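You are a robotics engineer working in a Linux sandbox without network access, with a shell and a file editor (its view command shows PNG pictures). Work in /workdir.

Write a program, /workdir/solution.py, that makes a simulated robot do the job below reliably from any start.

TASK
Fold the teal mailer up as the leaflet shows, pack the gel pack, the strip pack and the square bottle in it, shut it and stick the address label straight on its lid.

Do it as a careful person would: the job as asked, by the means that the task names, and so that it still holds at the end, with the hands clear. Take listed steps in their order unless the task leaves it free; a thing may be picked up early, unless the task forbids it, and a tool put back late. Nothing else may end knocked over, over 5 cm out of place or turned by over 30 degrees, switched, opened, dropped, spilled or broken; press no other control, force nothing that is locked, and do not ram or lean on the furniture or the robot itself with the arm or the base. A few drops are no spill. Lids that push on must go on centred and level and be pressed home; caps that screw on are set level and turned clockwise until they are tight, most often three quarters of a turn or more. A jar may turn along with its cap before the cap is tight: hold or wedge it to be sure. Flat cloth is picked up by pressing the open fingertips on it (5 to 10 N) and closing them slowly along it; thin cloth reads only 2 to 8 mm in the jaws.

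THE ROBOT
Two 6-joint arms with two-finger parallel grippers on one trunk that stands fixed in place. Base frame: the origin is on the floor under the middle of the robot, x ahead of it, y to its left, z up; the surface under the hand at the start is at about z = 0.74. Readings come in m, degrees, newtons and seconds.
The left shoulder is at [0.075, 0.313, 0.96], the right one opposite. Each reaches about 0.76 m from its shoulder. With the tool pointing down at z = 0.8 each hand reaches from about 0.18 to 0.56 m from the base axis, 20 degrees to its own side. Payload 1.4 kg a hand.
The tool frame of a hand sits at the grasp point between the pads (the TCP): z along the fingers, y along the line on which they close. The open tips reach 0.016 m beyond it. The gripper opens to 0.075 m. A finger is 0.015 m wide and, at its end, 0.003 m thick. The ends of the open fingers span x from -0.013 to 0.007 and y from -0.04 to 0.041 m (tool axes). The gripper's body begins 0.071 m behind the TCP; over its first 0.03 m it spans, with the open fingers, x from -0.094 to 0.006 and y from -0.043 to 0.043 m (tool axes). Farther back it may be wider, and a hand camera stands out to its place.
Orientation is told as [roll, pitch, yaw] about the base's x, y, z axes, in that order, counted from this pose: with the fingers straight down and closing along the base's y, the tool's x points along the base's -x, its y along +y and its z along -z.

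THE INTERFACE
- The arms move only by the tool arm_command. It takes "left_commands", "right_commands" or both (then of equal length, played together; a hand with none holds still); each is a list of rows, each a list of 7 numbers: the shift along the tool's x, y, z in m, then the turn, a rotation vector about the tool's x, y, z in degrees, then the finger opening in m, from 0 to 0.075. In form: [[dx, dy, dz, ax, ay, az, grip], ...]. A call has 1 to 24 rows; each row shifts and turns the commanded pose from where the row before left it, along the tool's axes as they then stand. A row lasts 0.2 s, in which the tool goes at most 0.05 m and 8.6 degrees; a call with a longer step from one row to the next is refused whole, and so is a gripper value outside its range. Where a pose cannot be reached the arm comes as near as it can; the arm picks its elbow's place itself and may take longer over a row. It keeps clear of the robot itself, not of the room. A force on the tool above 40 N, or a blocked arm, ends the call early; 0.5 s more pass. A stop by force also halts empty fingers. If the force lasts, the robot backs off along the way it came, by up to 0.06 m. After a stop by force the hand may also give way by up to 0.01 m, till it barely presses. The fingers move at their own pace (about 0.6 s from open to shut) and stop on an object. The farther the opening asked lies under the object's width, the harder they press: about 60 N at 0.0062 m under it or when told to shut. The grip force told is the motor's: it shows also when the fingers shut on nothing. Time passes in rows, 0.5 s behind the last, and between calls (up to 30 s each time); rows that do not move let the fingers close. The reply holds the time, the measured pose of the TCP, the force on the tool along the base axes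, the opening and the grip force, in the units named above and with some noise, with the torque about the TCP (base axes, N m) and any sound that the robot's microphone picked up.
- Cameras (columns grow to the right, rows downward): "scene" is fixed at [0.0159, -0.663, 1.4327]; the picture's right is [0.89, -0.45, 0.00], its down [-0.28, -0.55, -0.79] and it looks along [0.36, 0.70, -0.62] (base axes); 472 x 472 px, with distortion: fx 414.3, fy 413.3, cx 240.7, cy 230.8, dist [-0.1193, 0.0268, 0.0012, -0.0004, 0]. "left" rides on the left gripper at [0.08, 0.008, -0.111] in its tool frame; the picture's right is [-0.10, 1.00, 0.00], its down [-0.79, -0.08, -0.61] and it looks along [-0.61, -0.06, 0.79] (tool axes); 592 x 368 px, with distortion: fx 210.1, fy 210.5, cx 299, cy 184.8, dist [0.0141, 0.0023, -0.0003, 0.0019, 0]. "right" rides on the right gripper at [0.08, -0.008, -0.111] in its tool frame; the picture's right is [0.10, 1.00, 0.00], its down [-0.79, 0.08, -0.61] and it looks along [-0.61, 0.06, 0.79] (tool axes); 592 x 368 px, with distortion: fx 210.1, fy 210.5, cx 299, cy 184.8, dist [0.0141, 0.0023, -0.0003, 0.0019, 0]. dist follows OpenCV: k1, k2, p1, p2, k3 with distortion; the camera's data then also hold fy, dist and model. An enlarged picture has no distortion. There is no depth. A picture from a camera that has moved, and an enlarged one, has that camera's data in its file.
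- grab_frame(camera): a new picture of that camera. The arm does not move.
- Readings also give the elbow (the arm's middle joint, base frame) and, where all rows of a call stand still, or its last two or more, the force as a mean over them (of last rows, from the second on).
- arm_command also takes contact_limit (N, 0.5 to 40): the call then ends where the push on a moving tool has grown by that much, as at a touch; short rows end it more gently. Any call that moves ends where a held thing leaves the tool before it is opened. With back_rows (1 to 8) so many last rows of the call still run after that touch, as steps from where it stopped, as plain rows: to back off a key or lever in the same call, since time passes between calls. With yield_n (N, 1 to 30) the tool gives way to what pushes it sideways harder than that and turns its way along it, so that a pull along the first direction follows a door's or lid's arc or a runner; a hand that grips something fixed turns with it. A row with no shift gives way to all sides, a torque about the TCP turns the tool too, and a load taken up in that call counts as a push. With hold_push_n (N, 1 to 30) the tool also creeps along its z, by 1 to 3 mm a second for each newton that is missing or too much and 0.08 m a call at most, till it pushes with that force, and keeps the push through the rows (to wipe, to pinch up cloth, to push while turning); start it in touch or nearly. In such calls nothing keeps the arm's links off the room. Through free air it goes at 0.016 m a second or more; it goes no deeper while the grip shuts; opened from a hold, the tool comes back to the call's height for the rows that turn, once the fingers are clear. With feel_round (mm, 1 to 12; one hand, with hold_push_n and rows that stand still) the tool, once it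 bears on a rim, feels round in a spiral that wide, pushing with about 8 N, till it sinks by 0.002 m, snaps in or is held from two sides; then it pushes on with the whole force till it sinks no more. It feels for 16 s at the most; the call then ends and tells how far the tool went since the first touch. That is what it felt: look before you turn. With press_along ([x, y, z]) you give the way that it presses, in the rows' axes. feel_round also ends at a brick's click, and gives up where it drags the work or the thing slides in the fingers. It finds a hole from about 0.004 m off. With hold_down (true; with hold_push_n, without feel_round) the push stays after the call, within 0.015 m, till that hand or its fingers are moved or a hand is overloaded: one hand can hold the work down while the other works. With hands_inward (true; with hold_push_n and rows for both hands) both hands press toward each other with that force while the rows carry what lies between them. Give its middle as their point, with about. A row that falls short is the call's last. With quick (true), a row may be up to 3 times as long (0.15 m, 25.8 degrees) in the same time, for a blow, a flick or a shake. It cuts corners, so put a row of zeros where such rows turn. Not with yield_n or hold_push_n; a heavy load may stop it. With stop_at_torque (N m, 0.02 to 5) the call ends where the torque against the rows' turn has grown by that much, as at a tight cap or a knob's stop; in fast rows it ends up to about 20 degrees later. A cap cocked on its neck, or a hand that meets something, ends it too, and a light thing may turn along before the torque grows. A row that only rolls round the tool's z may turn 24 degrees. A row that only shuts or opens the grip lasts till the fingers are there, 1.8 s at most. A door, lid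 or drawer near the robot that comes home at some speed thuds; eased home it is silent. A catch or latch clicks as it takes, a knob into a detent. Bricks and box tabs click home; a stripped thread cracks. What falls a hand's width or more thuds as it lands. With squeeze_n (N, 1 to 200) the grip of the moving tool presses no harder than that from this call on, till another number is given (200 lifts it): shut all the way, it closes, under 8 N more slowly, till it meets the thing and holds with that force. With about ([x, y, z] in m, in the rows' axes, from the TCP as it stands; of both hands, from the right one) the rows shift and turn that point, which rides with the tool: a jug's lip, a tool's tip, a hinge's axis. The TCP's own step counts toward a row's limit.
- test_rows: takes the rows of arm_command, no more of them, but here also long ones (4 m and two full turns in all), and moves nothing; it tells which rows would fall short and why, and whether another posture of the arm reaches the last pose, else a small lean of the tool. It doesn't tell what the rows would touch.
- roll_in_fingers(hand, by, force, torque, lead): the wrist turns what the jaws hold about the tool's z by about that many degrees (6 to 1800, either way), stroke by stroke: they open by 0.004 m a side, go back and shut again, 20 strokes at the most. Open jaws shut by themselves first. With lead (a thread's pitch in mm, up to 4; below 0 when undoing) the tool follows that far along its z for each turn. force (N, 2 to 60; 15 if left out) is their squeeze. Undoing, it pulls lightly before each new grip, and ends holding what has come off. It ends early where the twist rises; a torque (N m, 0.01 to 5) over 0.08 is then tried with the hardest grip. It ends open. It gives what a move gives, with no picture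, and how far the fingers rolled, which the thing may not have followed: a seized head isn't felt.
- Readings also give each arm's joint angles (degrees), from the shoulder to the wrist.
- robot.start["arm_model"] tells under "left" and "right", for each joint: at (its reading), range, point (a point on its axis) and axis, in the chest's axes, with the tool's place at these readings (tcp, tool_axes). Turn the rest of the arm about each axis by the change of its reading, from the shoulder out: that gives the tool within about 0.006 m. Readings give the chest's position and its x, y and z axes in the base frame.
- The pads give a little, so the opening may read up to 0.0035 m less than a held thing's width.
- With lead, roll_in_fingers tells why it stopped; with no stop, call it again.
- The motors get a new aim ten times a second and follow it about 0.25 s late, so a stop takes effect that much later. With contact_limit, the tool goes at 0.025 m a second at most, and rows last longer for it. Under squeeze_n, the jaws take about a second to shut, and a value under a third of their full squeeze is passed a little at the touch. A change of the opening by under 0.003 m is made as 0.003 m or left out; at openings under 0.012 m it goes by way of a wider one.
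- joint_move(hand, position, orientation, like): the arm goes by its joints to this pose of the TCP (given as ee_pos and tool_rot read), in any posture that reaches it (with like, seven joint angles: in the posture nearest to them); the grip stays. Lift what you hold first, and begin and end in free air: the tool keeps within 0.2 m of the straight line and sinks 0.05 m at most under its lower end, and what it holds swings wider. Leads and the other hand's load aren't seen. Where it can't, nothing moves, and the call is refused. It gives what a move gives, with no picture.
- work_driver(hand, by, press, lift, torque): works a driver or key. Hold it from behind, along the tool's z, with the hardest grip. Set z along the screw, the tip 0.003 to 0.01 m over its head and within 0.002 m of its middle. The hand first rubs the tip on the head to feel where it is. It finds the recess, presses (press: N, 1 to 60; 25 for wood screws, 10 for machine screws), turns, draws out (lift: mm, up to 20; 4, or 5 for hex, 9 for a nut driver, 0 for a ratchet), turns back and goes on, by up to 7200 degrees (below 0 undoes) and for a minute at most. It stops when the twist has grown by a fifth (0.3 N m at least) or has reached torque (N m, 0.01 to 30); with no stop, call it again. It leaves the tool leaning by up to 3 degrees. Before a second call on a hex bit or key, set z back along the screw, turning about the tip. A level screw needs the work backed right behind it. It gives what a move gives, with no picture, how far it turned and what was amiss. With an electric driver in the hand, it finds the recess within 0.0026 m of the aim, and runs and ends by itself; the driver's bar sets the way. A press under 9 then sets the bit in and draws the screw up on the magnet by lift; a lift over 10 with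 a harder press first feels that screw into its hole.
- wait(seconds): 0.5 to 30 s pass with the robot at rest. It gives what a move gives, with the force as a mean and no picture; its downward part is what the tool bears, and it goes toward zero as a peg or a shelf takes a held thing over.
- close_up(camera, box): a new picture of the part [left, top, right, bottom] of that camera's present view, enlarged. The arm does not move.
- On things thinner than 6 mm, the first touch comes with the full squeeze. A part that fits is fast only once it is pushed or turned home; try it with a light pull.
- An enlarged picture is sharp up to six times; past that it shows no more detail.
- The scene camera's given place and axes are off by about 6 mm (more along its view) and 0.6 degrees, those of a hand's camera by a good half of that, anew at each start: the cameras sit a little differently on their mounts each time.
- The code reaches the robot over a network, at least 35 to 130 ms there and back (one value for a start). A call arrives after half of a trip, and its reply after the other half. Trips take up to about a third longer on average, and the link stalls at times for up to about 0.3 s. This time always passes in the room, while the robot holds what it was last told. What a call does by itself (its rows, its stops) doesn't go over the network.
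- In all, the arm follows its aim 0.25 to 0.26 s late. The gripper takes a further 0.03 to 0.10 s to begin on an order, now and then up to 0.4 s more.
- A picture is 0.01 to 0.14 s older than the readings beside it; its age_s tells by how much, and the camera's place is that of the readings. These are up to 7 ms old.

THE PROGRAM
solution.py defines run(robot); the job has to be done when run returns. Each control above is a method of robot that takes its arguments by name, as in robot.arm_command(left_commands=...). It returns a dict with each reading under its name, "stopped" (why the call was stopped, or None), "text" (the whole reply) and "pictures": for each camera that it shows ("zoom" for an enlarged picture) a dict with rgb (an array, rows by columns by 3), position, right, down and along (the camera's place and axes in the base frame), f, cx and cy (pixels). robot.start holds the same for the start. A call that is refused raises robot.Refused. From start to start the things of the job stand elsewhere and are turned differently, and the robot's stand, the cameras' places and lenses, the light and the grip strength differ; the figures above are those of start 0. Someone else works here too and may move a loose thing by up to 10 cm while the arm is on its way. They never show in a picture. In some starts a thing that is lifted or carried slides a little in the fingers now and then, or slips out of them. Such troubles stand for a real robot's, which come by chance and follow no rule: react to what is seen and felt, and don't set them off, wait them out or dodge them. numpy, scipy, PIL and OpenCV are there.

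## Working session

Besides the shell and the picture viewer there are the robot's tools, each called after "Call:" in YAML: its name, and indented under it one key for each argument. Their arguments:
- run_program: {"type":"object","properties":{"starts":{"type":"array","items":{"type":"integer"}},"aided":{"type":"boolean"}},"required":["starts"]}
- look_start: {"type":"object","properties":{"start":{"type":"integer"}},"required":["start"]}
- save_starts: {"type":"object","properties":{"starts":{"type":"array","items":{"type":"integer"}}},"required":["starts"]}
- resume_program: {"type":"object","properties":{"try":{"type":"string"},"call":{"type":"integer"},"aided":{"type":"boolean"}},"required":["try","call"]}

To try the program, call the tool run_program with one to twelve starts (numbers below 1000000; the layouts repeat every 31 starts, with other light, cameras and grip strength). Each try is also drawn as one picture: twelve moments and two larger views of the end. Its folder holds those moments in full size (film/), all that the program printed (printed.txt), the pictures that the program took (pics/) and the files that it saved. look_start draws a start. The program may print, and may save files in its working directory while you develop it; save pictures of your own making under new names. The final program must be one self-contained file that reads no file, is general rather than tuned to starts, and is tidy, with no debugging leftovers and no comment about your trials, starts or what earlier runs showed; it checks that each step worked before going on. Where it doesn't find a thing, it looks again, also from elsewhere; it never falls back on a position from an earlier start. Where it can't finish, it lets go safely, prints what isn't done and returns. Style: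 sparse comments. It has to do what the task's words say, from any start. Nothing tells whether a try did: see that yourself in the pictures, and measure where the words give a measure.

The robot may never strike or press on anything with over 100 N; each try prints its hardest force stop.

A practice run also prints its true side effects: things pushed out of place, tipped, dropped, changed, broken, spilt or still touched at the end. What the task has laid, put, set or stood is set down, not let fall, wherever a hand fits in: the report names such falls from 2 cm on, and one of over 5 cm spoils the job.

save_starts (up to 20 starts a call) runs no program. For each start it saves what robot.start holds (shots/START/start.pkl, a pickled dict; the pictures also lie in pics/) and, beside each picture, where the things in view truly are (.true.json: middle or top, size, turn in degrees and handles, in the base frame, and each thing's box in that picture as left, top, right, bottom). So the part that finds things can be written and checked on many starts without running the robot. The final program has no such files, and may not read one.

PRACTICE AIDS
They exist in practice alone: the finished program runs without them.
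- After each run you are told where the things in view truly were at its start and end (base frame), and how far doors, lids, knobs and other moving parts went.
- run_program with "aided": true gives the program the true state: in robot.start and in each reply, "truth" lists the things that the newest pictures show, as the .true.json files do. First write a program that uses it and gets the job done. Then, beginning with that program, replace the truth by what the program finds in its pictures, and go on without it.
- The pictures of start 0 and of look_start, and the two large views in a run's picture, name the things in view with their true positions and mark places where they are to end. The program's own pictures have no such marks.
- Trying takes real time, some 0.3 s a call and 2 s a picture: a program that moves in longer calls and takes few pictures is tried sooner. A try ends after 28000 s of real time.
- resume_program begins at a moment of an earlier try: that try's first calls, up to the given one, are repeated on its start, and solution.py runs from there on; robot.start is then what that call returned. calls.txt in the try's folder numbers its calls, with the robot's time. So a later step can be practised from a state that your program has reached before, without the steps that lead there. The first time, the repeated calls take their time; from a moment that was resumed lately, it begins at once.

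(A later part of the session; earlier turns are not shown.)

Call:
run_program:
  starts: [0,3,8,12,2,30]
  aided: true

```text
start 0: the program ran to its end; ended at 486 s after 300 calls; force stops 0; side effects: wj mailer lid is still touched; wj mailer left dust is still touched; wj mailer right inner is still touched; picture: runs/078_start0/film.png
truly, at the start (base frame, m): teal mailer middle [0.364, 0.006, 0.741], turned -101.0 degrees; gel pack middle [0.546, 0.207, 0.748], turned 161.0 degrees; teal mailer inside top [0.367, 0.005, 0.743], turned -101.0 degrees; strip pack middle [0.404, 0.346, 0.748], turned -76.0 degrees; square bottle middle [0.312, 0.286, 0.755], turned 113.0 degrees; address label middle [0.407, -0.37, 0.815], turned -76.0 degrees; teal mailer right outer wall middle [0.339, -0.119, 0.741], turned to -0.0 degrees (shut 90.0, open 0.0); teal mailer right front ear middle [0.261, -0.095, 0.741], turned to -0.0 degrees (shut 90.0, open 0.0); teal mailer right wall top middle [0.333, -0.151, 0.741], turned to 0.0 degrees (shut 90.0, open 0.0); teal mailer front wall middle [0.282, 0.022, 0.741], turned to 0.0 degrees (shut 90.0, open 0.0); teal mailer right inner wall middle [0.327, -0.182, 0.741], turned to 0.0 degrees (shut 90.0, open 0.0); teal mailer right back ear middle [0.421, -0.126, 0.741], turned to 0.0 degrees (shut 90.0, open 0.0); teal mailer back wall middle [0.445, -0.01, 0.741], turned to -0.0 degrees (shut 90.0, open 0.0); teal mailer right lid wing middle [0.505, -0.132, 0.741], turned to 0.0 degrees (shut 90.0, open 0.0); teal mailer lid middle [0.525, -0.025, 0.741], turned to -0.0 degrees (shut 90.0, open 0.0); teal mailer left front ear middle [0.306, 0.138, 0.741], turned to -0.0 degrees (shut 90.0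, open 0.0)
truly, at the end (base frame, m): teal mailer middle [0.322, 0.048, 0.759], turned -71.0 degrees; gel pack middle [0.524, 0.403, 0.748], turned 149.0 degrees; strip pack middle [0.426, 0.506, 0.748], turned -90.0 degrees; square bottle middle [0.322, 0.506, 0.755], turned 119.0 degrees; address label middle [0.407, -0.37, 0.815], turned -76.0 degrees; teal mailer left lid wing middle [0.391, 0.195, 0.817], turned to -3.5 degrees (shut 90.0, open 0.0); teal mailer right inner wall middle [0.38, -0.12, 0.798], turned to 37.5 degrees (shut 90.0, open 0.0); teal mailer right wall top middle [0.373, -0.102, 0.774], turned to 16.3 degrees (shut 90.0, open 0.0); teal mailer left back ear middle [0.358, 0.186, 0.752], turned to 3.3 degrees (shut 90.0, open 0.0); teal mailer right outer wall middle [0.362, -0.072, 0.772], turned to -6.2 degrees (shut 90.0, open 0.0); teal mailer lid middle [0.425, 0.093, 0.83], turned to 61.8 degrees (shut 90.0, open 0.0); teal mailer right back ear middle [0.42, -0.021, 0.8], turned to 72.7 degrees (shut 90.0, open 0.0); teal mailer back wall middle [0.398, 0.075, 0.767], turned to 26.2 degrees (shut 90.0, open 0.0); teal mailer right front ear middle [0.323, -0.05, 0.802], turned to 82.7 degrees (shut 90.0, open 0.0); teal mailer right lid wing middle [0.46, -0.008, 0.844], turned to -1.4 degrees (shut 90.0, open 0.0); teal mailer tuck flap middle [0.427, 0.105, 0.907], turned to 1.5 degrees (shut 90.0, open 0.0)
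truly, parts that move: teal mailer right outer wall turns from 90 (shut) to 0 (open) degrees: -0 at the start, -29.5 to 90.5 on the way, -6.2 at the end; teal mailer right front ear turns from 90 (shut) to 0 (open) degrees: -0 at the start, -53.5 to 141.4 on the way, 82.7 at the end; teal mailer right wall top turns from 90 (shut) to 0 (open) degrees: 0 at the start, -0.1 to 91.7 on the way, 16.3 at the end; teal mailer front wall turns from 90 (shut) to 0 (open) degrees: 0 at the start, 0 to 154.9 on the way, 87 at the end; teal mailer right inner wall turns from 90 (shut) to 0 (open) degrees: 0 at the start, -0.1 to 117.3 on the way, 37.5 at the end; teal mailer right back ear turns from 90 (shut) to 0 (open) degrees: 0 at the start, 0 to 148.7 on the way, 72.7 at the end; teal mailer back wall turns from 90 (shut) to 0 (open) degrees: -0 at the start, -0.3 to 123 on the way, 26.2 at the end; teal mailer right lid wing turns from 90 (shut) to 0 (open) degrees: 0 at the start, -1.5 to 0 on the way, -1.4 at the end
EXC

start 3: the program ran to its end; ended at 471 s after 292 calls; force stops 1, the hardest at 40 N; side effects: wj mailer lid is still touched; wj mailer left dust is still touched; picture: runs/078_start3/film.png
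truly, at the start (base frame, m): teal mailer middle [0.478, -0.064, 0.742], turned 23.0 degrees; gel pack middle [0.409, 0.28, 0.748], turned -32.0 degrees; teal mailer inside top [0.476, -0.061, 0.743], turned 23.0 degrees; strip pack middle [0.644, 0.337, 0.748], turned -155.0 degrees; square bottle middle [0.593, 0.223, 0.755], turned -140.0 degrees; address label middle [0.584, -0.293, 0.815], turned -78.0 degrees; teal mailer tuck flap middle [0.384, 0.159, 0.741], turned to 0.0 degrees (shut 90.0, open 0.0); teal mailer left lid wing middle [0.314, 0.046, 0.742], turned to -0.0 degrees (shut 90.0, open 0.0); teal mailer lid middle [0.414, 0.087, 0.742], turned to 0.0 degrees (shut 90.0, open 0.0); teal mailer left back ear middle [0.337, -0.035, 0.742], turned to -0.0 degrees (shut 90.0, open 0.0); teal mailer left front ear middle [0.4, -0.186, 0.742], turned to -0.0 degrees (shut 90.0, open 0.0); teal mailer right lid wing middle [0.514, 0.13, 0.742], turned to -0.0 degrees (shut 90.0, open 0.0); teal mailer back wall middle [0.446, 0.012, 0.742], turned to -0.0 degrees (shut 90.0, open 0.0); teal mailer left inner wall middle [0.301, -0.139, 0.742], turned to -0.0 degrees (shut 90.0, open 0.0); teal mailer left wall top middle [0.331, -0.126, 0.742], turned to -0.0 degrees (shut 90.0, open 0.0); teal mailer left outer wall middle [0.36, -0.114, 0.742], turned to -0.0 degrees (shut 90.0, open 0.0)
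truly, at the end (base frame, m): teal mailer middle [0.362, -0.057, 0.745], turned -92.0 degrees; teal mailer inside top [0.366, -0.057, 0.746], turned -92.0 degrees; strip pack middle [0.377, 0.385, 0.748], turned -151.0 degrees; square bottle middle [0.528, 0.415, 0.755], turned -150.0 degrees; address label middle [0.584, -0.293, 0.815], turned -78.0 degrees; teal mailer left lid wing middle [0.427, 0.052, 0.852], turned to -0.4 degrees (shut 90.0, open 0.0); teal mailer right lid wing middle [0.42, -0.164, 0.859], turned to 0.1 degrees (shut 90.0, open 0.0); teal mailer right inner wall middle [0.358, -0.165, 0.815], turned to 60.6 degrees (shut 90.0, open 0.0); teal mailer left back ear middle [0.424, 0.06, 0.768], turned to -1.2 degrees (shut 90.0, open 0.0); teal mailer lid middle [0.423, -0.056, 0.855], turned to 7.4 degrees (shut 90.0, open 0.0); teal mailer right wall top middle [0.357, -0.19, 0.798], turned to 38.2 degrees (shut 90.0, open 0.0); teal mailer right back ear middle [0.393, -0.153, 0.778], turned to 87.8 degrees (shut 90.0, open 0.0); teal mailer right front ear middle [0.327, -0.152, 0.777], turned to 84.1 degrees (shut 90.0, open 0.0); teal mailer back wall middle [0.42, -0.058, 0.774], turned to 82.6 degrees (shut 90.0, open 0.0); teal mailer right outer wall middle [0.358, -0.173, 0.771], turned to 51.4 degrees (shut 90.0, open 0.0); teal mailer tuck flap middle [0.423, -0.053, 0.932], turned to -0.0 degrees (shut 90.0, open 0.0)
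truly, parts that move: teal mailer tuck flap turns from 90 (shut) to 0 (open) degrees: 0 at the start, -0.1 to 0 on the way, -0 at the end; teal mailer left lid wing turns from 90 (shut) to 0 (open) degrees: -0 at the start, -0.4 to 0.8 on the way, -0.4 at the end; teal mailer lid turns from 90 (shut) to 0 (open) degrees: 0 at the start, -2 to 11.5 on the way, 7.4 at the end; teal mailer left back ear turns from 90 (shut) to 0 (open) degrees: -0 at the start, -1.7 to 1 on the way, -1.2 at the end; teal mailer left front ear turns from 90 (shut) to 0 (open) degrees: -0 at the start, -51.8 to 0.8 on the way, -24.4 at the end; teal mailer right lid wing turns from 90 (shut) to 0 (open) degrees: -0 at the start, -0 to 0.1 on the way, 0.1 at the end; teal mailer back wall turns from 90 (shut) to 0 (open) degrees: -0 at the start, -0.9 to 124 on the way, 82.6 at the end; teal mailer left inner wall turns from 90 (shut) to 0 (open) degrees: -0 at the start, -0.1 to -0 on the way, -0.1 at the end
EXC

start 8: the program ran to its end; ended at 484 s after 280 calls; force stops 0; side effects: wj mailer left front ear is still touched; wj mailer lid is still touched; wj mailer left dust is still touched; picture: runs/078_start8/film.png
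truly, at the start (base frame, m): teal mailer middle [0.306, 0.038, 0.741], turned -103.0 degrees; gel pack middle [0.53, 0.139, 0.75], turned -23.0 degrees; teal mailer inside top [0.31, 0.037, 0.743], turned -103.0 degrees; strip pack middle [0.548, 0.256, 0.748], turned -48.0 degrees; square bottle middle [0.305, 0.366, 0.755], turned 125.0 degrees; address label middle [0.378, -0.392, 0.815], turned -59.0 degrees; teal mailer right back ear middle [0.358, -0.097, 0.741], turned to -0.0 degrees (shut 90.0, open 0.0); teal mailer right outer wall middle [0.277, -0.086, 0.741], turned to 0.0 degrees (shut 90.0, open 0.0); teal mailer right wall top middle [0.27, -0.118, 0.741], turned to 0.0 degrees (shut 90.0, open 0.0); teal mailer right inner wall middle [0.262, -0.149, 0.741], turned to 0.0 degrees (shut 90.0, open 0.0); teal mailer right lid wing middle [0.442, -0.106, 0.741], turned to 0.0 degrees (shut 90.0, open 0.0); teal mailer back wall middle [0.387, 0.019, 0.741], turned to 0.0 degrees (shut 90.0, open 0.0); teal mailer right front ear middle [0.2, -0.059, 0.741], turned to 0.0 degrees (shut 90.0, open 0.0); teal mailer lid middle [0.466, 0.0, 0.741], turned to -0.0 degrees (shut 90.0, open 0.0); teal mailer front wall middle [0.226, 0.057, 0.741], turned to 0.0 degrees (shut 90.0, open 0.0); teal mailer left front ear middle [0.254, 0.172, 0.741], turned to -0.0 degrees (shut 90.0, open 0.0)
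truly, at the end (base frame, m): teal mailer middle [0.261, -0.023, 0.751], turned -62.0 degrees; gel pack middle [0.468, 0.434, 0.748], turned -30.0 degrees; teal mailer inside top [0.265, -0.021, 0.753], turned -62.0 degrees; strip pack middle [0.511, 0.509, 0.748], turned -30.0 degrees; square bottle middle [0.304, 0.365, 0.755], turned 127.0 degrees; address label middle [0.378, -0.392, 0.815], turned -59.0 degrees; teal mailer left lid wing middle [0.309, 0.133, 0.816], turned to -3.5 degrees (shut 90.0, open 0.0); teal mailer left back ear middle [0.274, 0.12, 0.753], turned to 5.0 degrees (shut 90.0, open 0.0); teal mailer lid middle [0.358, 0.038, 0.827], turned to 58.1 degrees (shut 90.0, open 0.0); teal mailer back wall middle [0.332, 0.016, 0.763], turned to 24.3 degrees (shut 90.0, open 0.0); teal mailer right inner wall middle [0.335, -0.161, 0.802], turned to 49.6 degrees (shut 90.0, open 0.0); teal mailer right wall top middle [0.336, -0.162, 0.771], turned to 38.3 degrees (shut 90.0, open 0.0); teal mailer tuck flap middle [0.364, 0.05, 0.903], turned to -1.5 degrees (shut 90.0, open 0.0); teal mailer left outer wall middle [0.201, 0.089, 0.741], turned to 5.6 degrees (shut 90.0, open 0.0); label feeder middle [0.41, -0.373, 0.777], turned -59.0 degrees; teal mailer left wall top middle [0.186, 0.118, 0.742], turned to 1.3 degrees (shut 90.0, open 0.0)
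truly, parts that move: teal mailer right back ear turns from 90 (shut) to 0 (open) degrees: -0 at the start, -0 to 163.3 on the way, 94.8 at the end; teal mailer right outer wall turns from 90 (shut) to 0 (open) degrees: 0 at the start, 0 to 91.1 on the way, 1.7 at the end; teal mailer right wall top turns from 90 (shut) to 0 (open) degrees: 0 at the start, 0 to 99.3 on the way, 38.3 at the end; teal mailer right inner wall turns from 90 (shut) to 0 (open) degrees: 0 at the start, -0.4 to 111.1 on the way, 49.6 at the end; teal mailer right lid wing turns from 90 (shut) to 0 (open) degrees: 0 at the start, 0 to 0.5 on the way, 0.5 at the end; teal mailer back wall turns from 90 (shut) to 0 (open) degrees: 0 at the start, -1.7 to 121.8 on the way, 24.3 at the end; teal mailer right front ear turns from 90 (shut) to 0 (open) degrees: 0 at the start, -47.6 to 141.1 on the way, 86.2 at the end; teal mailer lid turns from 90 (shut) to 0 (open) degrees: -0 at the start, -3.1 to 58.1 on the way, 58.1 at the end
EXC

start 12: the program ran to its end; ended at 591 s after 325 calls; force stops 0; side effects: none; picture: runs/078_start12/film.png
truly, at the start (base frame, m): teal mailer middle [0.48, -0.122, 0.741], turned -117.0 degrees; gel pack middle [0.746, 0.212, 0.748], turned -104.0 degrees; teal mailer inside top [0.484, -0.124, 0.743], turned -117.0 degrees; strip pack middle [0.541, 0.177, 0.748], turned -111.0 degrees; square bottle middle [0.542, 0.329, 0.755], turned -148.0 degrees; address label middle [0.474, -0.426, 0.815], turned -120.0 degrees; label feeder middle [0.506, -0.444, 0.777], turned -120.0 degrees; teal mailer right inner wall middle [0.394, -0.294, 0.741], turned to 0.0 degrees (shut 90.0, open 0.0); manifold lid middle [0.443, 0.674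, 0.765], turned -90.0 degrees; teal mailer right wall top middle [0.409, -0.265, 0.741], turned to 0.0 degrees (shut 90.0, open 0.0); teal mailer right outer wall middle [0.423, -0.236, 0.741], turned to -0.0 degrees (shut 90.0, open 0.0); teal mailer right front ear middle [0.354, -0.192, 0.741], turned to -0.0 degrees (shut 90.0, open 0.0); teal mailer right back ear middle [0.5, -0.265, 0.741], turned to 0.0 degrees (shut 90.0, open 0.0); stopcock holder middle [0.55, 0.69, 0.748], turned -90.0 degrees; teal mailer right lid wing middle [0.579, -0.293, 0.741], turned to 0.0 degrees (shut 90.0, open 0.0)
truly, at the end (base frame, m): teal mailer middle [0.43, 0.025, 0.741], turned -95.0 degrees; gel pack middle [0.399, 0.407, 0.748], turned -91.0 degrees; teal mailer inside top [0.434, 0.024, 0.743], turned -95.0 degrees; strip pack middle [0.536, 0.4, 0.748], turned -120.0 degrees; square bottle middle [0.489, 0.503, 0.755], turned -150.0 degrees; address label middle [0.474, -0.426, 0.815], turned -120.0 degrees; teal mailer left wall top middle [0.438, 0.12, 0.8], turned to 81.6 degrees (shut 90.0, open 0.0); teal mailer left front ear middle [0.408, 0.122, 0.769], turned to 89.5 degrees (shut 90.0, open 0.0); teal mailer left lid wing middle [0.494, 0.128, 0.853], turned to 0.1 degrees (shut 90.0, open 0.0); teal mailer left outer wall middle [0.439, 0.123, 0.771], turned to 89.6 degrees (shut 90.0, open 0.0); teal mailer left inner wall middle [0.438, 0.116, 0.772], turned to 97.6 degrees (shut 90.0, open 0.0); teal mailer right lid wing middle [0.475, -0.088, 0.853], turned to 0.0 degrees (shut 90.0, open 0.0); teal mailer right wall top middle [0.421, -0.07, 0.8], turned to 81.7 degrees (shut 90.0, open 0.0); teal mailer left back ear middle [0.469, 0.117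, 0.77], turned to 89.5 degrees (shut 90.0, open 0.0); teal mailer right outer wall middle [0.421, -0.073, 0.771], turned to 89.6 degrees (shut 90.0, open 0.0); label feeder middle [0.506, -0.444, 0.777], turned -120.0 degrees
truly, parts that move: teal mailer right inner wall turns from 90 (shut) to 0 (open) degrees: 0 at the start, 0 to 108 on the way, 97.5 at the end; teal mailer right wall top turns from 90 (shut) to 0 (open) degrees: 0 at the start, 0 to 99.1 on the way, 81.7 at the end; teal mailer right outer wall turns from 90 (shut) to 0 (open) degrees: -0 at the start, -0 to 90.5 on the way, 89.6 at the end; teal mailer right front ear turns from 90 (shut) to 0 (open) degrees: -0 at the start, -53.6 to 142.3 on the way, 89.5 at the end; teal mailer right back ear turns from 90 (shut) to 0 (open) degrees: 0 at the start, 0 to 152.6 on the way, 89.5 at the end; teal mailer right lid wing turns from 90 (shut) to 0 (open) degrees: 0 at the start, 0 to 0 on the way, 0 at the end; teal mailer front wall turns from 90 (shut) to 0 (open) degrees: 0 at the start, 0 to 154.9 on the way, 90 at the end; teal mailer back wall turns from 90 (shut) to 0 (open) degrees: -0 at the start, -1.1 to 122.9 on the way, 89.1 at the end

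start 2: the program ran to its end; ended at 501 s after 282 calls; force stops 0; side effects: wj mailer lid is still touched; wj mailer left dust is still touched; picture: runs/078_start2/film.png
truly, at the start (base frame, m): teal mailer middle [0.463, 0.005, 0.741], turned -92.0 degrees; gel pack middle [0.575, 0.401, 0.748], turned 18.0 degrees; teal mailer inside top [0.467, 0.005, 0.743], turned -92.0 degrees; strip pack middle [0.446, 0.375, 0.748], turned 92.0 degrees; square bottle middle [0.378, 0.274, 0.755], turned 161.0 degrees; address label middle [0.491, -0.381, 0.815], turned -102.0 degrees; teal mailer left front ear middle [0.385, 0.126, 0.741], turned to -0.0 degrees (shut 90.0, open 0.0); teal mailer left inner wall middle [0.469, 0.196, 0.741], turned to 0.0 degrees (shut 90.0, open 0.0); teal mailer left wall top middle [0.468, 0.164, 0.741], turned to 0.0 degrees (shut 90.0, open 0.0); teal mailer left outer wall middle [0.467, 0.132, 0.741], turned to -0.0 degrees (shut 90.0, open 0.0); teal mailer right front ear middle [0.378, -0.112, 0.741], turned to -0.0 degrees (shut 90.0, open 0.0); teal mailer front wall middle [0.381, 0.007, 0.741], turned to 0.0 degrees (shut 90.0, open 0.0); teal mailer left back ear middle [0.548, 0.121, 0.741], turned to 0.0 degrees (shut 90.0, open 0.0); teal mailer right outer wall middle [0.46, -0.123, 0.741], turned to -0.0 degrees (shut 90.0, open 0.0); teal mailer right wall top middle [0.459, -0.155, 0.741], turned to 0.0 degrees (shut 90.0, open 0.0); teal mailer right inner wall middle [0.458, -0.187, 0.741], turned to 0.0 degrees (shut 90.0, open 0.0)
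truly, at the end (base frame, m): teal mailer middle [0.392, 0.035, 0.742], turned -75.0 degrees; gel pack middle [0.535, 0.399, 0.748], turned 31.0 degrees; strip pack middle [0.489, 0.518, 0.748], turned 91.0 degrees; square bottle middle [0.368, 0.514, 0.755], turned 151.0 degrees; address label middle [0.491, -0.381, 0.815], turned -102.0 degrees; teal mailer left lid wing middle [0.42, 0.154, 0.852], turned to 0.2 degrees (shut 90.0, open 0.0); teal mailer left back ear middle [0.416, 0.164, 0.769], turned to -0.8 degrees (shut 90.0, open 0.0); teal mailer right wall top middle [0.426, -0.095, 0.79], turned to 54.7 degrees (shut 90.0, open 0.0); teal mailer lid middle [0.447, 0.049, 0.852], turned to 5.0 degrees (shut 90.0, open 0.0); teal mailer right outer wall middle [0.422, -0.078, 0.764], turned to 51.1 degrees (shut 90.0, open 0.0); teal mailer right inner wall middle [0.419, -0.066, 0.798], turned to 64.8 degrees (shut 90.0, open 0.0); teal mailer back wall middle [0.446, 0.049, 0.771], turned to 86.1 degrees (shut 90.0, open 0.0); teal mailer left outer wall middle [0.36, 0.158, 0.742], turned to 0.6 degrees (shut 90.0, open 0.0); teal mailer right front ear middle [0.386, -0.068, 0.771], turned to 83.5 degrees (shut 90.0, open 0.0); teal mailer right back ear middle [0.448, -0.05, 0.771], turned to 87.7 degrees (shut 90.0, open 0.0); teal mailer right lid wing middle [0.475, -0.055, 0.852], turned to 0.0 degrees (shut 90.0, open 0.0)
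truly, parts that move: teal mailer left front ear turns from 90 (shut) to 0 (open) degrees: -0 at the start, -54.9 to -0 on the way, -23.7 at the end; teal mailer left inner wall turns from 90 (shut) to 0 (open) degrees: 0 at the start, 0 to 0 on the way, 0 at the end; teal mailer left wall top turns from 90 (shut) to 0 (open) degrees: 0 at the start, 0 to 0 on the way, 0 at the end; teal mailer left outer wall turns from 90 (shut) to 0 (open) degrees: -0 at the start, -0 to 1.3 on the way, 0.6 at the end; teal mailer right front ear turns from 90 (shut) to 0 (open) degrees: -0 at the start, -54.9 to 140.7 on the way, 83.5 at the end; teal mailer front wall turns from 90 (shut) to 0 (open) degrees: 0 at the start, 0 to 155.3 on the way, 86.2 at the end; teal mailer left back ear turns from 90 (shut) to 0 (open) degrees: 0 at the start, -0.8 to 0.7 on the way, -0.8 at the end; teal mailer right outer wall turns from 90 (shut) to 0 (open) degrees: -0 at the start, -0 to 90.4 on the way, 51.1 at the end
EXC

start 30: the program ran to its end; ended at 350 s after 163 calls; force stops 1, the hardest at 40 N; side effects: wj mailer lid is still touched; wj mailer left dust is still touched; picture: runs/078_start30/film.png
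truly, at the start (base frame, m): teal mailer middle [0.457, 0.144, 0.741], turned -93.0 degrees; gel pack middle [0.734, 0.261, 0.748], turned 111.0 degrees; teal mailer inside top [0.461, 0.144, 0.743], turned -93.0 degrees; strip pack middle [0.564, 0.393, 0.748], turned 165.0 degrees; square bottle middle [0.43, 0.452, 0.755], turned -5.0 degrees; address label middle [0.48, -0.3, 0.815], turned -75.0 degrees; teal mailer right front ear middle [0.369, 0.03, 0.741], turned to -0.0 degrees (shut 90.0, open 0.0); teal mailer right wall top middle [0.449, -0.016, 0.741], turned to 0.0 degrees (shut 90.0, open 0.0); teal mailer right inner wall middle [0.447, -0.047, 0.741], turned to 0.0 degrees (shut 90.0, open 0.0); teal mailer right outer wall middle [0.451, 0.017, 0.741], turned to -0.0 degrees (shut 90.0, open 0.0); teal mailer front wall middle [0.375, 0.148, 0.741], turned to -0.0 degrees (shut 90.0, open 0.0); teal mailer right back ear middle [0.533, 0.021, 0.741], turned to 0.0 degrees (shut 90.0, open 0.0); teal mailer left front ear middle [0.382, 0.267, 0.741], turned to -0.0 degrees (shut 90.0, open 0.0); teal mailer back wall middle [0.54, 0.139, 0.741], turned to -0.0 degrees (shut 90.0, open 0.0); teal mailer left outer wall middle [0.464, 0.271, 0.741], turned to -0.0 degrees (shut 90.0, open 0.0); teal mailer right lid wing middle [0.616, 0.027, 0.741], turned to 0.0 degrees (shut 90.0, open 0.0)
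truly, at the end (base frame, m): teal mailer middle [0.469, 0.003, 0.742], turned -34.0 degrees; gel pack middle [0.423, 0.374, 0.748], turned 175.0 degrees; strip pack middle [0.564, 0.393, 0.748], turned 165.0 degrees; square bottle middle [0.43, 0.452, 0.755], turned -5.0 degrees; address label middle [0.48, -0.3, 0.815], turned -75.0 degrees; teal mailer left lid wing middle [0.411, 0.11, 0.852], turned to 0.6 degrees (shut 90.0, open 0.0); teal mailer left back ear middle [0.402, 0.115, 0.769], turned to -0.3 degrees (shut 90.0, open 0.0); teal mailer lid middle [0.5, 0.049, 0.852], turned to 2.6 degrees (shut 90.0, open 0.0); teal mailer back wall middle [0.5, 0.048, 0.771], turned to 87.7 degrees (shut 90.0, open 0.0); teal mailer tuck flap middle [0.5, 0.049, 0.93], turned to 0.0 degrees (shut 90.0, open 0.0); teal mailer left outer wall middle [0.363, 0.074, 0.742], turned to 0.8 degrees (shut 90.0, open 0.0); teal mailer left wall top middle [0.337, 0.092, 0.742], turned to 0.1 degrees (shut 90.0, open 0.0); teal mailer left front ear middle [0.335, 0.011, 0.767], turned to -27.7 degrees (shut 90.0, open 0.0); teal mailer left inner wall middle [0.31, 0.11, 0.743], turned to -0.0 degrees (shut 90.0, open 0.0); teal mailer front wall middle [0.437, -0.045, 0.77], turned to 82.3 degrees (shut 90.0, open 0.0); teal mailer right lid wing middle [0.59, -0.012, 0.853], turned to 1.2 degrees (shut 90.0, open 0.0)
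truly, parts that move: teal mailer right front ear turns from 90 (shut) to 0 (open) degrees: -0 at the start, -50.8 to -0 on the way, -21.6 at the end; teal mailer right wall top turns from 90 (shut) to 0 (open) degrees: 0 at the start, 0 to 0.4 on the way, 0.4 at the end; teal mailer right inner wall turns from 90 (shut) to 0 (open) degrees: 0 at the start, 0 to 0.2 on the way, 0.2 at the end; teal mailer right outer wall turns from 90 (shut) to 0 (open) degrees: -0 at the start, -0.1 to 1.1 on the way, 0.7 at the end; teal mailer front wall turns from 90 (shut) to 0 (open) degrees: -0 at the start, -0 to 154.1 on the way, 82.3 at the end; teal mailer right back ear turns from 90 (shut) to 0 (open) degrees: 0 at the start, 0 to 1.4 on the way, 1.1 at the end; teal mailer left front ear turns from 90 (shut) to 0 (open) degrees: -0 at the start, -50.8 to -0 on the way, -27.7 at the end; teal mailer back wall turns from 90 (shut) to 0 (open) degrees: -0 at the start, -0.4 to 123.4 on the way, 87.7 at the end
EXC
```

```bash
cd /workdir; for s in 0 2; do echo == $s; sed -n '/SAVED front/,$p' runs/078_start$s/log.txt | grep -v '^  File\|^    ' | sed -E 's/ +/ /g' | cut -c1-230; done
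```

```text
== 0
[149] SAVED front
[149] plan lifting [ -1. 45. 10. -71. 434. -54. -53.] [ 6. 9. 20. 3. 19. 50.] 1.09 1l.casing:wL=3 2l.casing:wL=3
[149] plan holding [ 0. 58. -3. 16. 21. 88.] [ 27. 7. 132. 3. 5. 50.] 1.49 0l.table=7 0l.casing:wL=3 1l.casing:wL=3
[162] down [0.418, -0.06, 0.758] -53.0 t15 beL=1 front=84 feR=-23 back=1 | l at [-71.5 136.4 55.5] goal [-72. 132.1 54.9] F [-0.1 -0.2 1.6] w 2.0
[164] held [0.41, -0.061, 0.743] -53.0 t1 oR=1 beL=1 feR=-23 lid=15 front=84 back=24 | l at [-74.9 120.8 48.2] goal [-72. 119.9 56.8] F [ 1.5 -0.6 0. ] w 2.0
[167] follow 92 -0.72 2.5 l at [-72.7 50.1 92.7] goal [-72. 51. 87.5] F [ 6.3 -1.5 -3.5] w 2.0
[168] follow 92 -0.84 2.38 l at [-74. 50.1 90. ] goal [-72. 51. 87.5] F [ 7.9 -1.4 -10.5] w 2.0
[173] follow 134 3.0 2.57 l at [-63.5 -10.5 77.7] goal [-72. -3.4 65.4] F [ 0.2 0.5 -3.6] w 2.0
[174] follow 134 2.99 2.93 l at [-63.9 -9.9 77.1] goal [-72. -3.4 65.4] F [-1.8 0.1 -3.5] w 2.0
[175] over [0.419, -0.072, 0.745] -55.0 t2 beL=-1 lid=7 feL=-23 oL=2 back=122 front=84 | l at [-63.9 -9.9 77.1] goal [-72. -3.4 65.4] F [-1.8 0.1 -3.5] w 2.0
[179] look 0.68 [0. 0. 0.] err [ 2.7 10.8 0. ] 1.2 feR=-23(-3) front=84(-0) back=88(-1) lid=3(+1) feL=-23(-5)
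[179] pinch -71.33 32.14 -71.32
[179] SAVED back
[179] plan working [ 32. 391. 73. -76.] [ 6. 14. 94. 4. 3. 50.] 1.7 0l.casing:wL=4 1l.casing:wL=4 2l.casing:wL=4 3l.casing:wL=4
[183] look 0.59 [0. 0. 0.] err [0.5 9.6 0. ] 0.7 feR=-23(-2) front=84(-1) back=69(+1) lid=9(-4) feL=-23(-3)
[183] SAVED held1
[183] plan sweeping [ 28. 0. 160. 1. 151.] [ 6. 32. 90. 30. 13. 50.] 0.0 
[191] follow 150 1.3 1.05 r at [ 71.6 -34.5 20.8] goal [ 67.3 -32.4 22. ] F [-2.8 0.6 -2.5] w 0.0
[192] follow 150 -0.17 1.03 r at [ 70.1 -35.1 20.6] goal [ 67.3 -32.4 22. ] F [-2.4 -0. -1.4] w 0.0
[193] ear [0.378, 0.07, 0.742] -76.0 t0 feR=141 beL=-1 front=80 lid=9 back=69 | r at [ 70.1 -35.1 20.6] goal [ 67.3 -32.4 22. ] F [-2.4 -0. -1.4] w 0.0
[196] ear [0.378, 0.07, 0.742] -76.0 t0 feR=83 beL=-1 lid=9 back=69 | r at [137.8 -37.1 67.1] goal [138.1 -36.3 66.1] F [ 1. -0.3 2.2] w 0.0
[196] plan sweeping [ 38. -0. 181. -0. 149.] [ 7. 12. 206. 12. 6. 50.] 0.0 
[203] follow 150 -1.12 1.04 r at [65.1 37.7 21.5] goal [67.3 38.2 22. ] F [-0.3 1.1 -0.1] w 0.0
[204] follow 150 -0.65 0.92 r at [66.1 38. 21.4] goal [67.3 38.2 22. ] F [0.6 0.2 0.3] w 0.0
[205] ear [0.378, 0.07, 0.742] -76.0 t0 beR=149 feR=83 beL=-1 back=69 lid=8 front=80 | r at [66.1 38. 21.4] goal [67.3 38.2 22. ] F [0.6 0.2 0.3] w 0.0
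[208] ear [0.378, 0.07, 0.742] -76.0 t0 beR=87 beL=-1 lid=8 feR=83 back=69 | r at [146. 24.2 60.9] goal [146.6 26.5 61.4] F [ 1.5 -1.1 1.8] w 0.0
[209] SAVED ears1
[209] plan pushing [ 72. 5. 16. 135.] [ 6. 69. 95. 49. 13. 50.] 0.0 
[212] pushed [0.379, 0.069, 0.742] -75.0 t0 feR=83 front=93 beL=-1 lid=8 beR=87 back=84 oL=1 | r at [ 71.2 -54.9 39.2] goal [ 71.9 -57. 38. ] F [0. 1.7 0.2] w 0.0
[214] left [0.379, 0.069, 0.742] -75.0 t0 beL=-1 lid=8 feR=83 front=92 back=84 oL=1 beR=87 | r at [ 71.3 -79.9 87.2] goal [ 71.9 -80. 85. ] F [-0.2 0.6 -0.6] w 0.0
[214] plan rolling [-7. 37.] [32. 36. 82. 18. 5. 50.] 0.0 
[218] lifted [0.383, 0.071, 0.77] -75.0 t23 beL=-1 lid=2 back=64 oR=1 feR=83 | r at [234.1 -6.1 12.8] goal [234. -6.8 12. ] F [-0.2 0.3 -0.2] w 0.0
[221] under [0.385, 0.074, 0.742] -75.0 t0 iR=3 tR=4 beL=-1 lid=7 oR=5 back=85 feR=83 | r at [210.5 -6.8 4.9] goal [205. -6.8 10. ] F [-1.8 0.1 0.8] w 0.0
[228] follow 80 -0.03 3.26 r at [77.6 -6.6 42.4] goal [80.9 -6.8 42.3] F [ 0.7 -0.2 -3.6] w 55.4
[230] follow 100 0.64 3.5 r at [81.9 -9.4 17.7] goal [87.5 -6.8 19. ] F [ 1.4 -0.2 -2.5] w 35.0
[231] rolled [0.385, 0.073, 0.741] -75.0 t0 feR=90 iR=60 oR=90 tR=92 beR=90 beL=-1 lid=8 front=88 back=84 | r at [81.9 -9.4 17.7] goal [87.5 -6.8 19. ] F [ 1.4 -0.2 -2.5] w 35.0
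[233] ! arm_command stopped in row 5 (right hand): the held thing left the tool; the comma []
[236] shut [0.384, 0.071, 0.744] -75.0 t2 feR=90 iR=111 oR=90 tR=69 beR=90 beL=-1 lid=9 front=86 back=86 | r at [95.1 -9.5 24.4] goal [95. -6.8 30. ] F [ 1.2 -1.7 4.5] w 8.5
[239] clicks 0
[241] pressed [0.384, 0.071, 0.741] -75.0 t0 iR=60 tR=51 feR=83 oR=49 beL=-1 beR=87 lid=8 back=84 | r at [96.2 -3.2 77.2] goal [94.5 -0. 81. ] F [ 0.7 -2.1 3.8] w 0.0
[249] follow 80 10.29 6.23 r at [103.2 -3.5 51.7] goal [80.9 -6.8 42.3] F [ -5.7 5.3 -15.1] w 57.5
[251] follow 100 29.08 3.5 r at [94.6 4.6 52.5] goal [87.5 -6.8 19. ] F [ -3.3 9.3 -20.2] w 57.1
[252] rolled [0.39, 0.073, 0.741] -74.0 t0 iR=90 tR=29 oR=63 feR=140 beR=141 beL=-1 lid=4 front=88 back=88 | r at [94.6 4.6 52.5] goal [87.5 -6.8 19. ] F [ -3.3 9.3 -20.2] w 57.1
[256] shut [0.39, 0.073, 0.741] -74.0 t0 iR=89 tR=30 feR=128 oR=62 beR=133 beL=-1 lid=5 front=87 back=87 | r at [97.5 6.6 53.1] goal [95. -6.8 30. ] F [ -2.6 6.5 -14.3] w 57.1
[260] shut [0.39, 0.073, 0.741] -74.0 t0 iR=89 tR=30 feR=125 oR=62 beR=130 beL=-1 lid=5 front=87 back=87 | r at [97.6 6.6 53. ] goal [95. -6.8 30. ] F [ -2.6 6.1 -13.8] w 57.1
[264] shut [0.39, 0.073, 0.741] -74.0 t0 iR=89 tR=30 feR=121 oR=62 beR=126 beL=-1 lid=5 front=87 back=87 | r at [97.7 6.4 53.2] goal [95. -6.8 30. ] F [ -2.4 5.5 -13.7] w 57.1
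[267] clicks 0
[269] pressed [0.375, 0.064, 0.747] -74.0 t6 iR=89 tR=27 feR=86 oR=64 beR=87 beL=-1 lid=10 front=87 back=86 | r at [98. -5.8 63.5] goal [94.5 -0. 81. ] F [ 0.5 -5. 11. ] w 57.1
[276] ! arm_command stopped in row 2 (right hand): the held thing left the tool; the comma []
[277] follow 80 0.03 2.71 r at [ 99.2 -14. 33.7] goal [ 99. -14.1 33.7] F [-0. -0.1 0. ] w 54.7
[279] follow 100 -3.06 0.69 r at [ 91.5 -14. 17.2] goal [87.5 -6.8 19. ] F [-0.5 2.3 -3.4] w 54.7
[280] rolled [0.317, 0.065, 0.751] -71.0 t6 wL=1 oR=48 beR=87 iR=81 tR=34 feR=83 beL=2 lid=75 wR=-1 back=16 flap=2 | r at [ 91.5 -14. 17.2] goal [87.5 -6.8 19. ] F [-0.5 2.3 -3.4] w 54.7
[284] shut [0.316, 0.061, 0.755] -71.0 t7 wL=1 oR=47 beR=87 iR=81 tR=34 feR=83 beL=3 lid=71 wR=-1 back=20 flap=2 | r at [ 97.6 -15.8 23.1] goal [95. -6.8 30. ] F [-0.1 1. 1.3] w 54.7
[288] shut [0.316, 0.06, 0.754] -71.0 t7 wL=1 oR=48 beR=87 tR=34 iR=81 feR=83 beL=3 lid=69 wR=-1 back=21 flap=2 | r at [ 98.1 -15.9 22.6] goal [95. -6.8 30. ] F [0.2 0.4 2.5] w 54.7
[292] shut [0.316, 0.06, 0.754] -71.0 t7 wL=1 oR=47 beR=87 tR=34 iR=81 feR=83 beL=3 lid=69 wR=-1 back=22 flap=2 | r at [ 98.9 -15.9 22.6] goal [95. -6.8 30. ] F [0. 0.7 2.1] w 54.7
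[295] clicks 0
[297] pressed [0.315, 0.049, 0.784] -72.0 t12 wL=-1 oR=51 beR=87 tR=25 iR=81 feR=83 beL=1 lid=77 wR=-1 back=16 flap=2 | r at [101.4 -20.1 62.9] goal [94.5 -0. 81. ] F [0.6 0.2 6.5] w 54.4
[299] ! arm_command stopped in row 9 (right hand): the held thing left the tool; the comma []
[300] Traceback (most recent call last):
<run_path>.Failure: a side wall does not click home

[300] real 1032.5 cpu 30.47
== 2
[152] SAVED front
[152] plan lifting [ -1. 45. 10. -71. 446. -52. -47.] [ 6. 8. 18. 4. 19. 50.] 1.09 1l.casing:wL=4 2l.casing:wL=4
[152] plan holding [ 0. 29. -2. -0. 22. 86.] [ 23. 6. 124. 4. 5. 47.] 1.56 0r.casing:front=7 0l.table=6 0l.casing:wL=4 1r.casing:front=7 1l.casing:wL=4
[165] down [0.452, -0.046, 0.758] -46.0 t16 wL=1 front=86 beL=1 feR=-20 | l at [-72.9 135.3 56.1] goal [-72. 132.1 54.9] F [-0.3 -0.5 1. ] w 2.0
[167] held [0.447, -0.047, 0.743] -46.0 t1 wL=1 front=86 beL=1 lid=10 back=29 oR=1 feR=-24 | l at [-74. 121.2 51.5] goal [-72. 119.9 56.8] F [ 0.5 -0.7 0.5] w 2.0
[170] follow 92 -1.34 2.01 l at [-73.1 49.6 89.6] goal [-72. 51. 87.5] F [ 0.8 -2. -0.6] w 2.0
[171] follow 92 -0.9 1.88 l at [-73.8 50.1 87. ] goal [-72. 51. 87.5] F [ 4.5 -1.5 -7.7] w 2.0
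[176] follow 134 3.22 1.79 l at [-68.2 -7.3 74.6] goal [-72. -3.4 65.4] F [ 2.4 0.8 -3.2] w 2.0
[177] follow 134 3.35 2.22 l at [-68.4 -6.4 73.8] goal [-72. -3.4 65.4] F [ 4.2 1.3 -4.8] w 2.0
[178] over [0.448, -0.057, 0.744] -47.0 t1 wL=1 beL=-1 lid=5 oL=1 feL=-24 back=123 front=86 | l at [-68.4 -6.4 73.8] goal [-72. -3.4 65.4] F [ 4.2 1.3 -4.8] w 2.0
[182] look 0.64 [0. 0. 0.] err [-1.5 -9.6 -0. ] -0.9 feL=-24(-8) feR=-24(-7) front=86(+0) back=87(+0)
[182] pinch -71.01 27.61 -70.66
[182] SAVED back
[182] plan working [ 37. 390. 28. -77.] [14. 14. 85. 2. 5. 50.] 2.58 0l.casing:wL=2 1l.casing:wL=2 2l.casing:wL=2 3l.casing:wL=2
[186] look 0.55 [0. 0. 0.] err [ 3.2 -6.7 0. ] -0.8 feL=-24(-6) feR=-24(-6) front=86(+0) back=72(+1) lid=4(-1)
[186] SAVED held1
[186] plan sweeping [ 28. 0. 160. 0. 150.] [14. 32. 82. 30. 14. 50.] 0.0 
[194] follow 150 0.34 0.82 r at [ 69.6 -33. 19.3] goal [ 67.3 -31.5 22. ] F [-1.5 -0. -1.1] w 0.0
[195] follow 150 -0.42 0.77 r at [ 68.1 -32.8 20.2] goal [ 67.3 -31.5 22. ] F [-0.7 -0.8 0.3] w 0.0
[196] ear [0.392, 0.033, 0.742] -76.0 t0 feR=140 wL=1 beL=-1 front=80 lid=4 back=72 | r at [ 68.1 -32.8 20.2] goal [ 67.3 -31.5 22. ] F [-0.7 -0.8 0.3] w 0.0
[199] ear [0.392, 0.033, 0.742] -76.0 t0 wL=1 feR=83 beL=-1 lid=4 back=72 | r at [137.9 -40.1 65. ] goal [138. -35.4 66.1] F [ 0.9 -0.1 1.8] w 0.0
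[199] plan sweeping [ 38. 0. 180. 0. 145.] [ 15. 12. 198. 11. 6. 50.] 0.0 
[206] follow 150 -2.1 1.16 r at [66.4 39.1 24.1] goal [67.3 37.1 22. ] F [-1.1 1.4 -0.9] w 0.0
[207] follow 150 -1.18 0.9 r at [66.3 37.8 22.9] goal [67.3 37.1 22. ] F [-0.4 0.5 -0.8] w 0.0
[208] ear [0.391, 0.033, 0.742] -76.0 t0 beR=155 wL=1 beL=-1 feR=83 back=72 lid=3 front=80 | r at [66.3 37.8 22.9] goal [67.3 37.1 22. ] F [-0.4 0.5 -0.8] w 0.0
[211] ear [0.391, 0.033, 0.742] -76.0 t0 wL=1 beR=91 beL=-1 lid=3 feR=83 back=72 | r at [145.5 22.3 62.2] goal [146.4 24.1 61.4] F [ 1.4 -0.3 1.8] w 0.0
[212] SAVED ears1
[212] plan pushing [ 70. 0. 15. 130.] [ 8. 70. 85. 50. 17. 50.] 0.0 
[215] pushed [0.393, 0.033, 0.742] -75.0 t0 feR=83 beL=-1 front=93 lid=4 beR=91 back=87 oL=1 | r at [ 71.4 -56.5 38.8] goal [ 70. -57. 38.] F [-0.4 2. -0.4] w 0.0
[217] left [0.393, 0.033, 0.742] -75.0 t0 beL=-1 lid=4 feR=83 front=92 back=87 oL=1 beR=91 | r at [ 69.5 -80.2 85. ] goal [ 70. -80. 85.] F [ 0.4 -0.1 1. ] w 0.0
[217] plan rolling [ 1. 36.] [35. 36. 84. 13. 3. 50.] 0.2 
[221] lifted [0.398, 0.034, 0.766] -75.0 t25 wL=1 beL=-1 back=65 oR=1 feR=82 | r at [234.1 1.7 13.3] goal [234. 1. 12.] F [-0.3 0.4 -0.5] w 0.0
[224] under [0.396, 0.036, 0.742] -75.0 t0 iR=2 tR=3 beL=-1 lid=3 oR=5 back=88 oL=1 feR=82 | r at [209.1 -1.3 5.6] goal [205. 1. 10.] F [-1.9 1.1 -0.1] w 0.0
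[231] follow 80 -1.84 2.55 r at [80.1 -3.1 40.5] goal [80.9 1. 42.3] F [-0.1 1.4 -5. ] w 55.4
[233] follow 100 -0.58 2.64 r at [81.4 -2.5 16.2] goal [87.5 1. 19. ] F [ 1.5 -0.1 -1.9] w 35.0
[234] rolled [0.395, 0.037, 0.741] -75.0 t0 iR=54 oR=89 feR=89 tR=98 beR=89 beL=-1 lid=3 front=88 back=88 | r at [81.4 -2.5 16.2] goal [87.5 1. 19. ] F [ 1.5 -0.1 -1.9] w 35.0
[238] shut [0.394, 0.036, 0.743] -75.0 t1 iR=109 oR=90 feR=90 tR=71 beR=90 beL=-1 lid=3 front=87 | r at [94.7 -2.5 23.9] goal [95. 1. 30.] F [ 1.7 -3. 5.8] w 8.5
[241] clicks 0
[243] pressed [0.394, 0.035, 0.742] -75.0 t0 tR=70 iR=109 oR=90 feR=90 beL=-1 beR=90 lid=2 back=88 | r at [97.4 -1.6 78.1] goal [94.5 -0. 81. ] F [ 0.3 -2.3 3.6] w 0.0
[250] follow 80 -1.93 0.5 r at [82.1 -3.4 40.3] goal [80.9 1. 42.3] F [-0.5 1.4 -3. ] w 54.4
[252] follow 100 -2.85 0.5 r at [89. -3.2 16.5] goal [87.5 1. 19. ] F [ 0.1 0.4 -1. ] w 34.7
[253] rolled [0.394, 0.035, 0.742] -75.0 t0 iR=108 oR=90 feR=90 tR=70 beR=90 beL=-1 lid=3 front=87 back=88 | r at [89. -3.2 16.5] goal [87.5 1. 19. ] F [ 0.1 0.4 -1. ] w 34.7
[257] shut [0.393, 0.035, 0.742] -75.0 t0 iR=108 oR=90 tR=72 feR=90 beR=90 beL=-1 lid=4 front=87 back=87 | r at [94.8 -1.6 28. ] goal [95. 1. 30.] F [ 0.1 -0.1 0.9] w 8.5
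[260] clicks 0
[262] pressed [0.393, 0.035, 0.742] -75.0 t0 tR=70 iR=109 oR=90 feR=90 beL=-1 beR=90 lid=4 back=87 oL=1 | r at [96.7 -2.7 77.1] goal [94.5 -0. 81. ] F [ 0.8 -3. 4.6] w 0.0
[269] follow 80 -2.29 0.5 r at [80.8 -2.9 40. ] goal [80.9 1. 42.3] F [-0.1 1. -2.1] w 55.1
[271] follow 100 -1.63 0.5 r at [87.4 -3.1 17.2] goal [87.5 1. 19. ] F [ 0.4 0.6 -1. ] w 35.0
[272] rolled [0.393, 0.035, 0.742] -75.0 t0 iR=108 oR=90 feR=90 tR=70 beR=90 beL=-1 lid=4 front=87 back=87 | r at [87.4 -3.1 17.2] goal [87.5 1. 19. ] F [ 0.4 0.6 -1. ] w 35.0
[276] shut [0.392, 0.035, 0.742] -75.0 t0 iR=111 oR=90 tR=69 feR=90 beR=90 beL=-1 lid=5 front=86 back=86 | r at [94.5 -2.3 28.4] goal [95. 1. 30.] F [ 0.5 -1. 2. ] w 8.5
[279] clicks 0
[281] pressed [0.392, 0.035, 0.742] -75.0 t0 iR=65 tR=55 feR=84 oR=51 beL=-1 beR=88 lid=5 back=86 | r at [95.4 1.7 80.7] goal [94.5 -0. 81. ] F [ 0.3 -0.6 2.2] w 0.0
[282] Traceback (most recent call last):
<run_path>.Failure: a side wall does not click home

[282] real 1005.26 cpu 30.17
```

```bash
cd /workdir; for s in 0 3 8 12 2 30; do echo == $s; sed -n '1,/SAVED front/p' runs/078_start$s/log.txt | grep -E 'pry |front taken|SAVED|pulling|route|\!|look 0\.[0-4]' | sed -E 's/ +/ /g' | cut -c1-60 | tr '\n' ';'; echo; tail -3 runs/078_start$s/log.txt | tr '\n' ' '; echo; done
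```

```text
== 0
[30] SAVED cal;[62] SAVED clear;[72] pry 8 32.3;[88] pry 28.0 69.4;[104] pry 28.0 57.8;[120] pry 28.0 52.7;[127] front taken 56.29 35.62 2.7;[138] front taken 65 30.3 2.0;[149] SAVED front;
<run_path>.Failure: a side wall does not click home  [300] real 1032.5 cpu 30.47 
== 3
[30] SAVED cal;[61] SAVED clear;[72] pry 14 47.3;[88] pry 28.0 62.8;[102] ! arm_command stopped in row 2 (right hand): the force;[102] pry 8 59.8;[106] look 0.06 [-1. 6. 1.] err [ 5.6 -36. -0. ] -3.9 front=;[112] look 0.49 [0. 0. 0.] err [ 3.7 1.7 -0. ] 0.0 front=13(;[121] pry 28.0 53.0;[125] look 0.48 [0. 0. 0.] err [ 3.5 1.4 -0. ] 0.6 front=18(;[128] front taken 52.79 39.12 2.6;[140] front taken 65 30.3 2.2;[151] SAVED front;
<run_path>.Failure: a side wall does not click home  [292] real 941.72 cpu 31.11 
== 8
[32] SAVED cal;[60] SAVED clear;[80] pry 14 49.3;[95] pry 14 41.0;[111] pry 28.0 58.3;[118] front taken 55.57 37.8 2.5;[129] front taken 65 30.3 2.2;[140] SAVED front;
<run_path>.Failure: a side wall does not click home  [280] real 986.24 cpu 36.76 
== 12
[30] SAVED cal;[50] plan pulling [-1. 79. 54. 18.] [ 4. 15. 348. 16. -1. 50;[56] plan pulling [-1. 40. 42. 32.] [ 16. 30. 319. 16. 5. 50;[74] SAVED clear;[83] pry 3 36.0;[96] pry 3 39.6;[112] pry 28.0 66.6;[128] pry 28.0 66.6;[135] front taken 57.52 34.47 2.5;[146] front taken 65 30.3 2.5;[157] SAVED front;
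[325] look 0.46 [0. 0. 0.] err [-0.7  5.   0. ] -0.5 iR=98(-8) tR=82(+8) oR=90(+1) feR=90(+0) beR=90(+0) front=90(-4) back=89(+1) feL=90(+0) oL=90(+1) tL=82(+8) beL=90(+0) iL=98(-8) [325] SAVED tray [325] real 1145.49 cpu 65.63 
== 2
[30] SAVED cal;[62] SAVED clear;[74] pry 14 24.1;[90] pry 28.01 56.1;[106] pry 28.01 55.8;[122] pry 28.01 52.7;[130] front taken 54.14 37.73 2.7;[141] front taken 65 30.3 2.4;[152] SAVED front;
<run_path>.Failure: a side wall does not click home  [282] real 1005.26 cpu 30.17 
== 30
[30] SAVED cal;[30] plan pulling [-1. 62. 52. 29.] [ 5. 20. 348. 10. 0. 50.;[46] SAVED clear;[57] ! arm_command stopped in row 2 (left hand): the force o;[57] pry 14 63.0;[74] pry 28.0 65.6;[90] pry 28.0 58.2;[98] front taken 59.39 34.81 2.6;[111] front taken 65 30.3 2.6;[122] front taken 65 30.3 2.2;[133] SAVED front;
<run_path>.NoRoom: the hands have no room  [163] real 640.84 cpu 55.86 grep: warning: stray \ before !
grep: warning: stray \ before !
grep: warning: stray \ before !
grep: warning: stray \ before !
grep: warning: stray \ before !
grep: warning: stray \ before !
```

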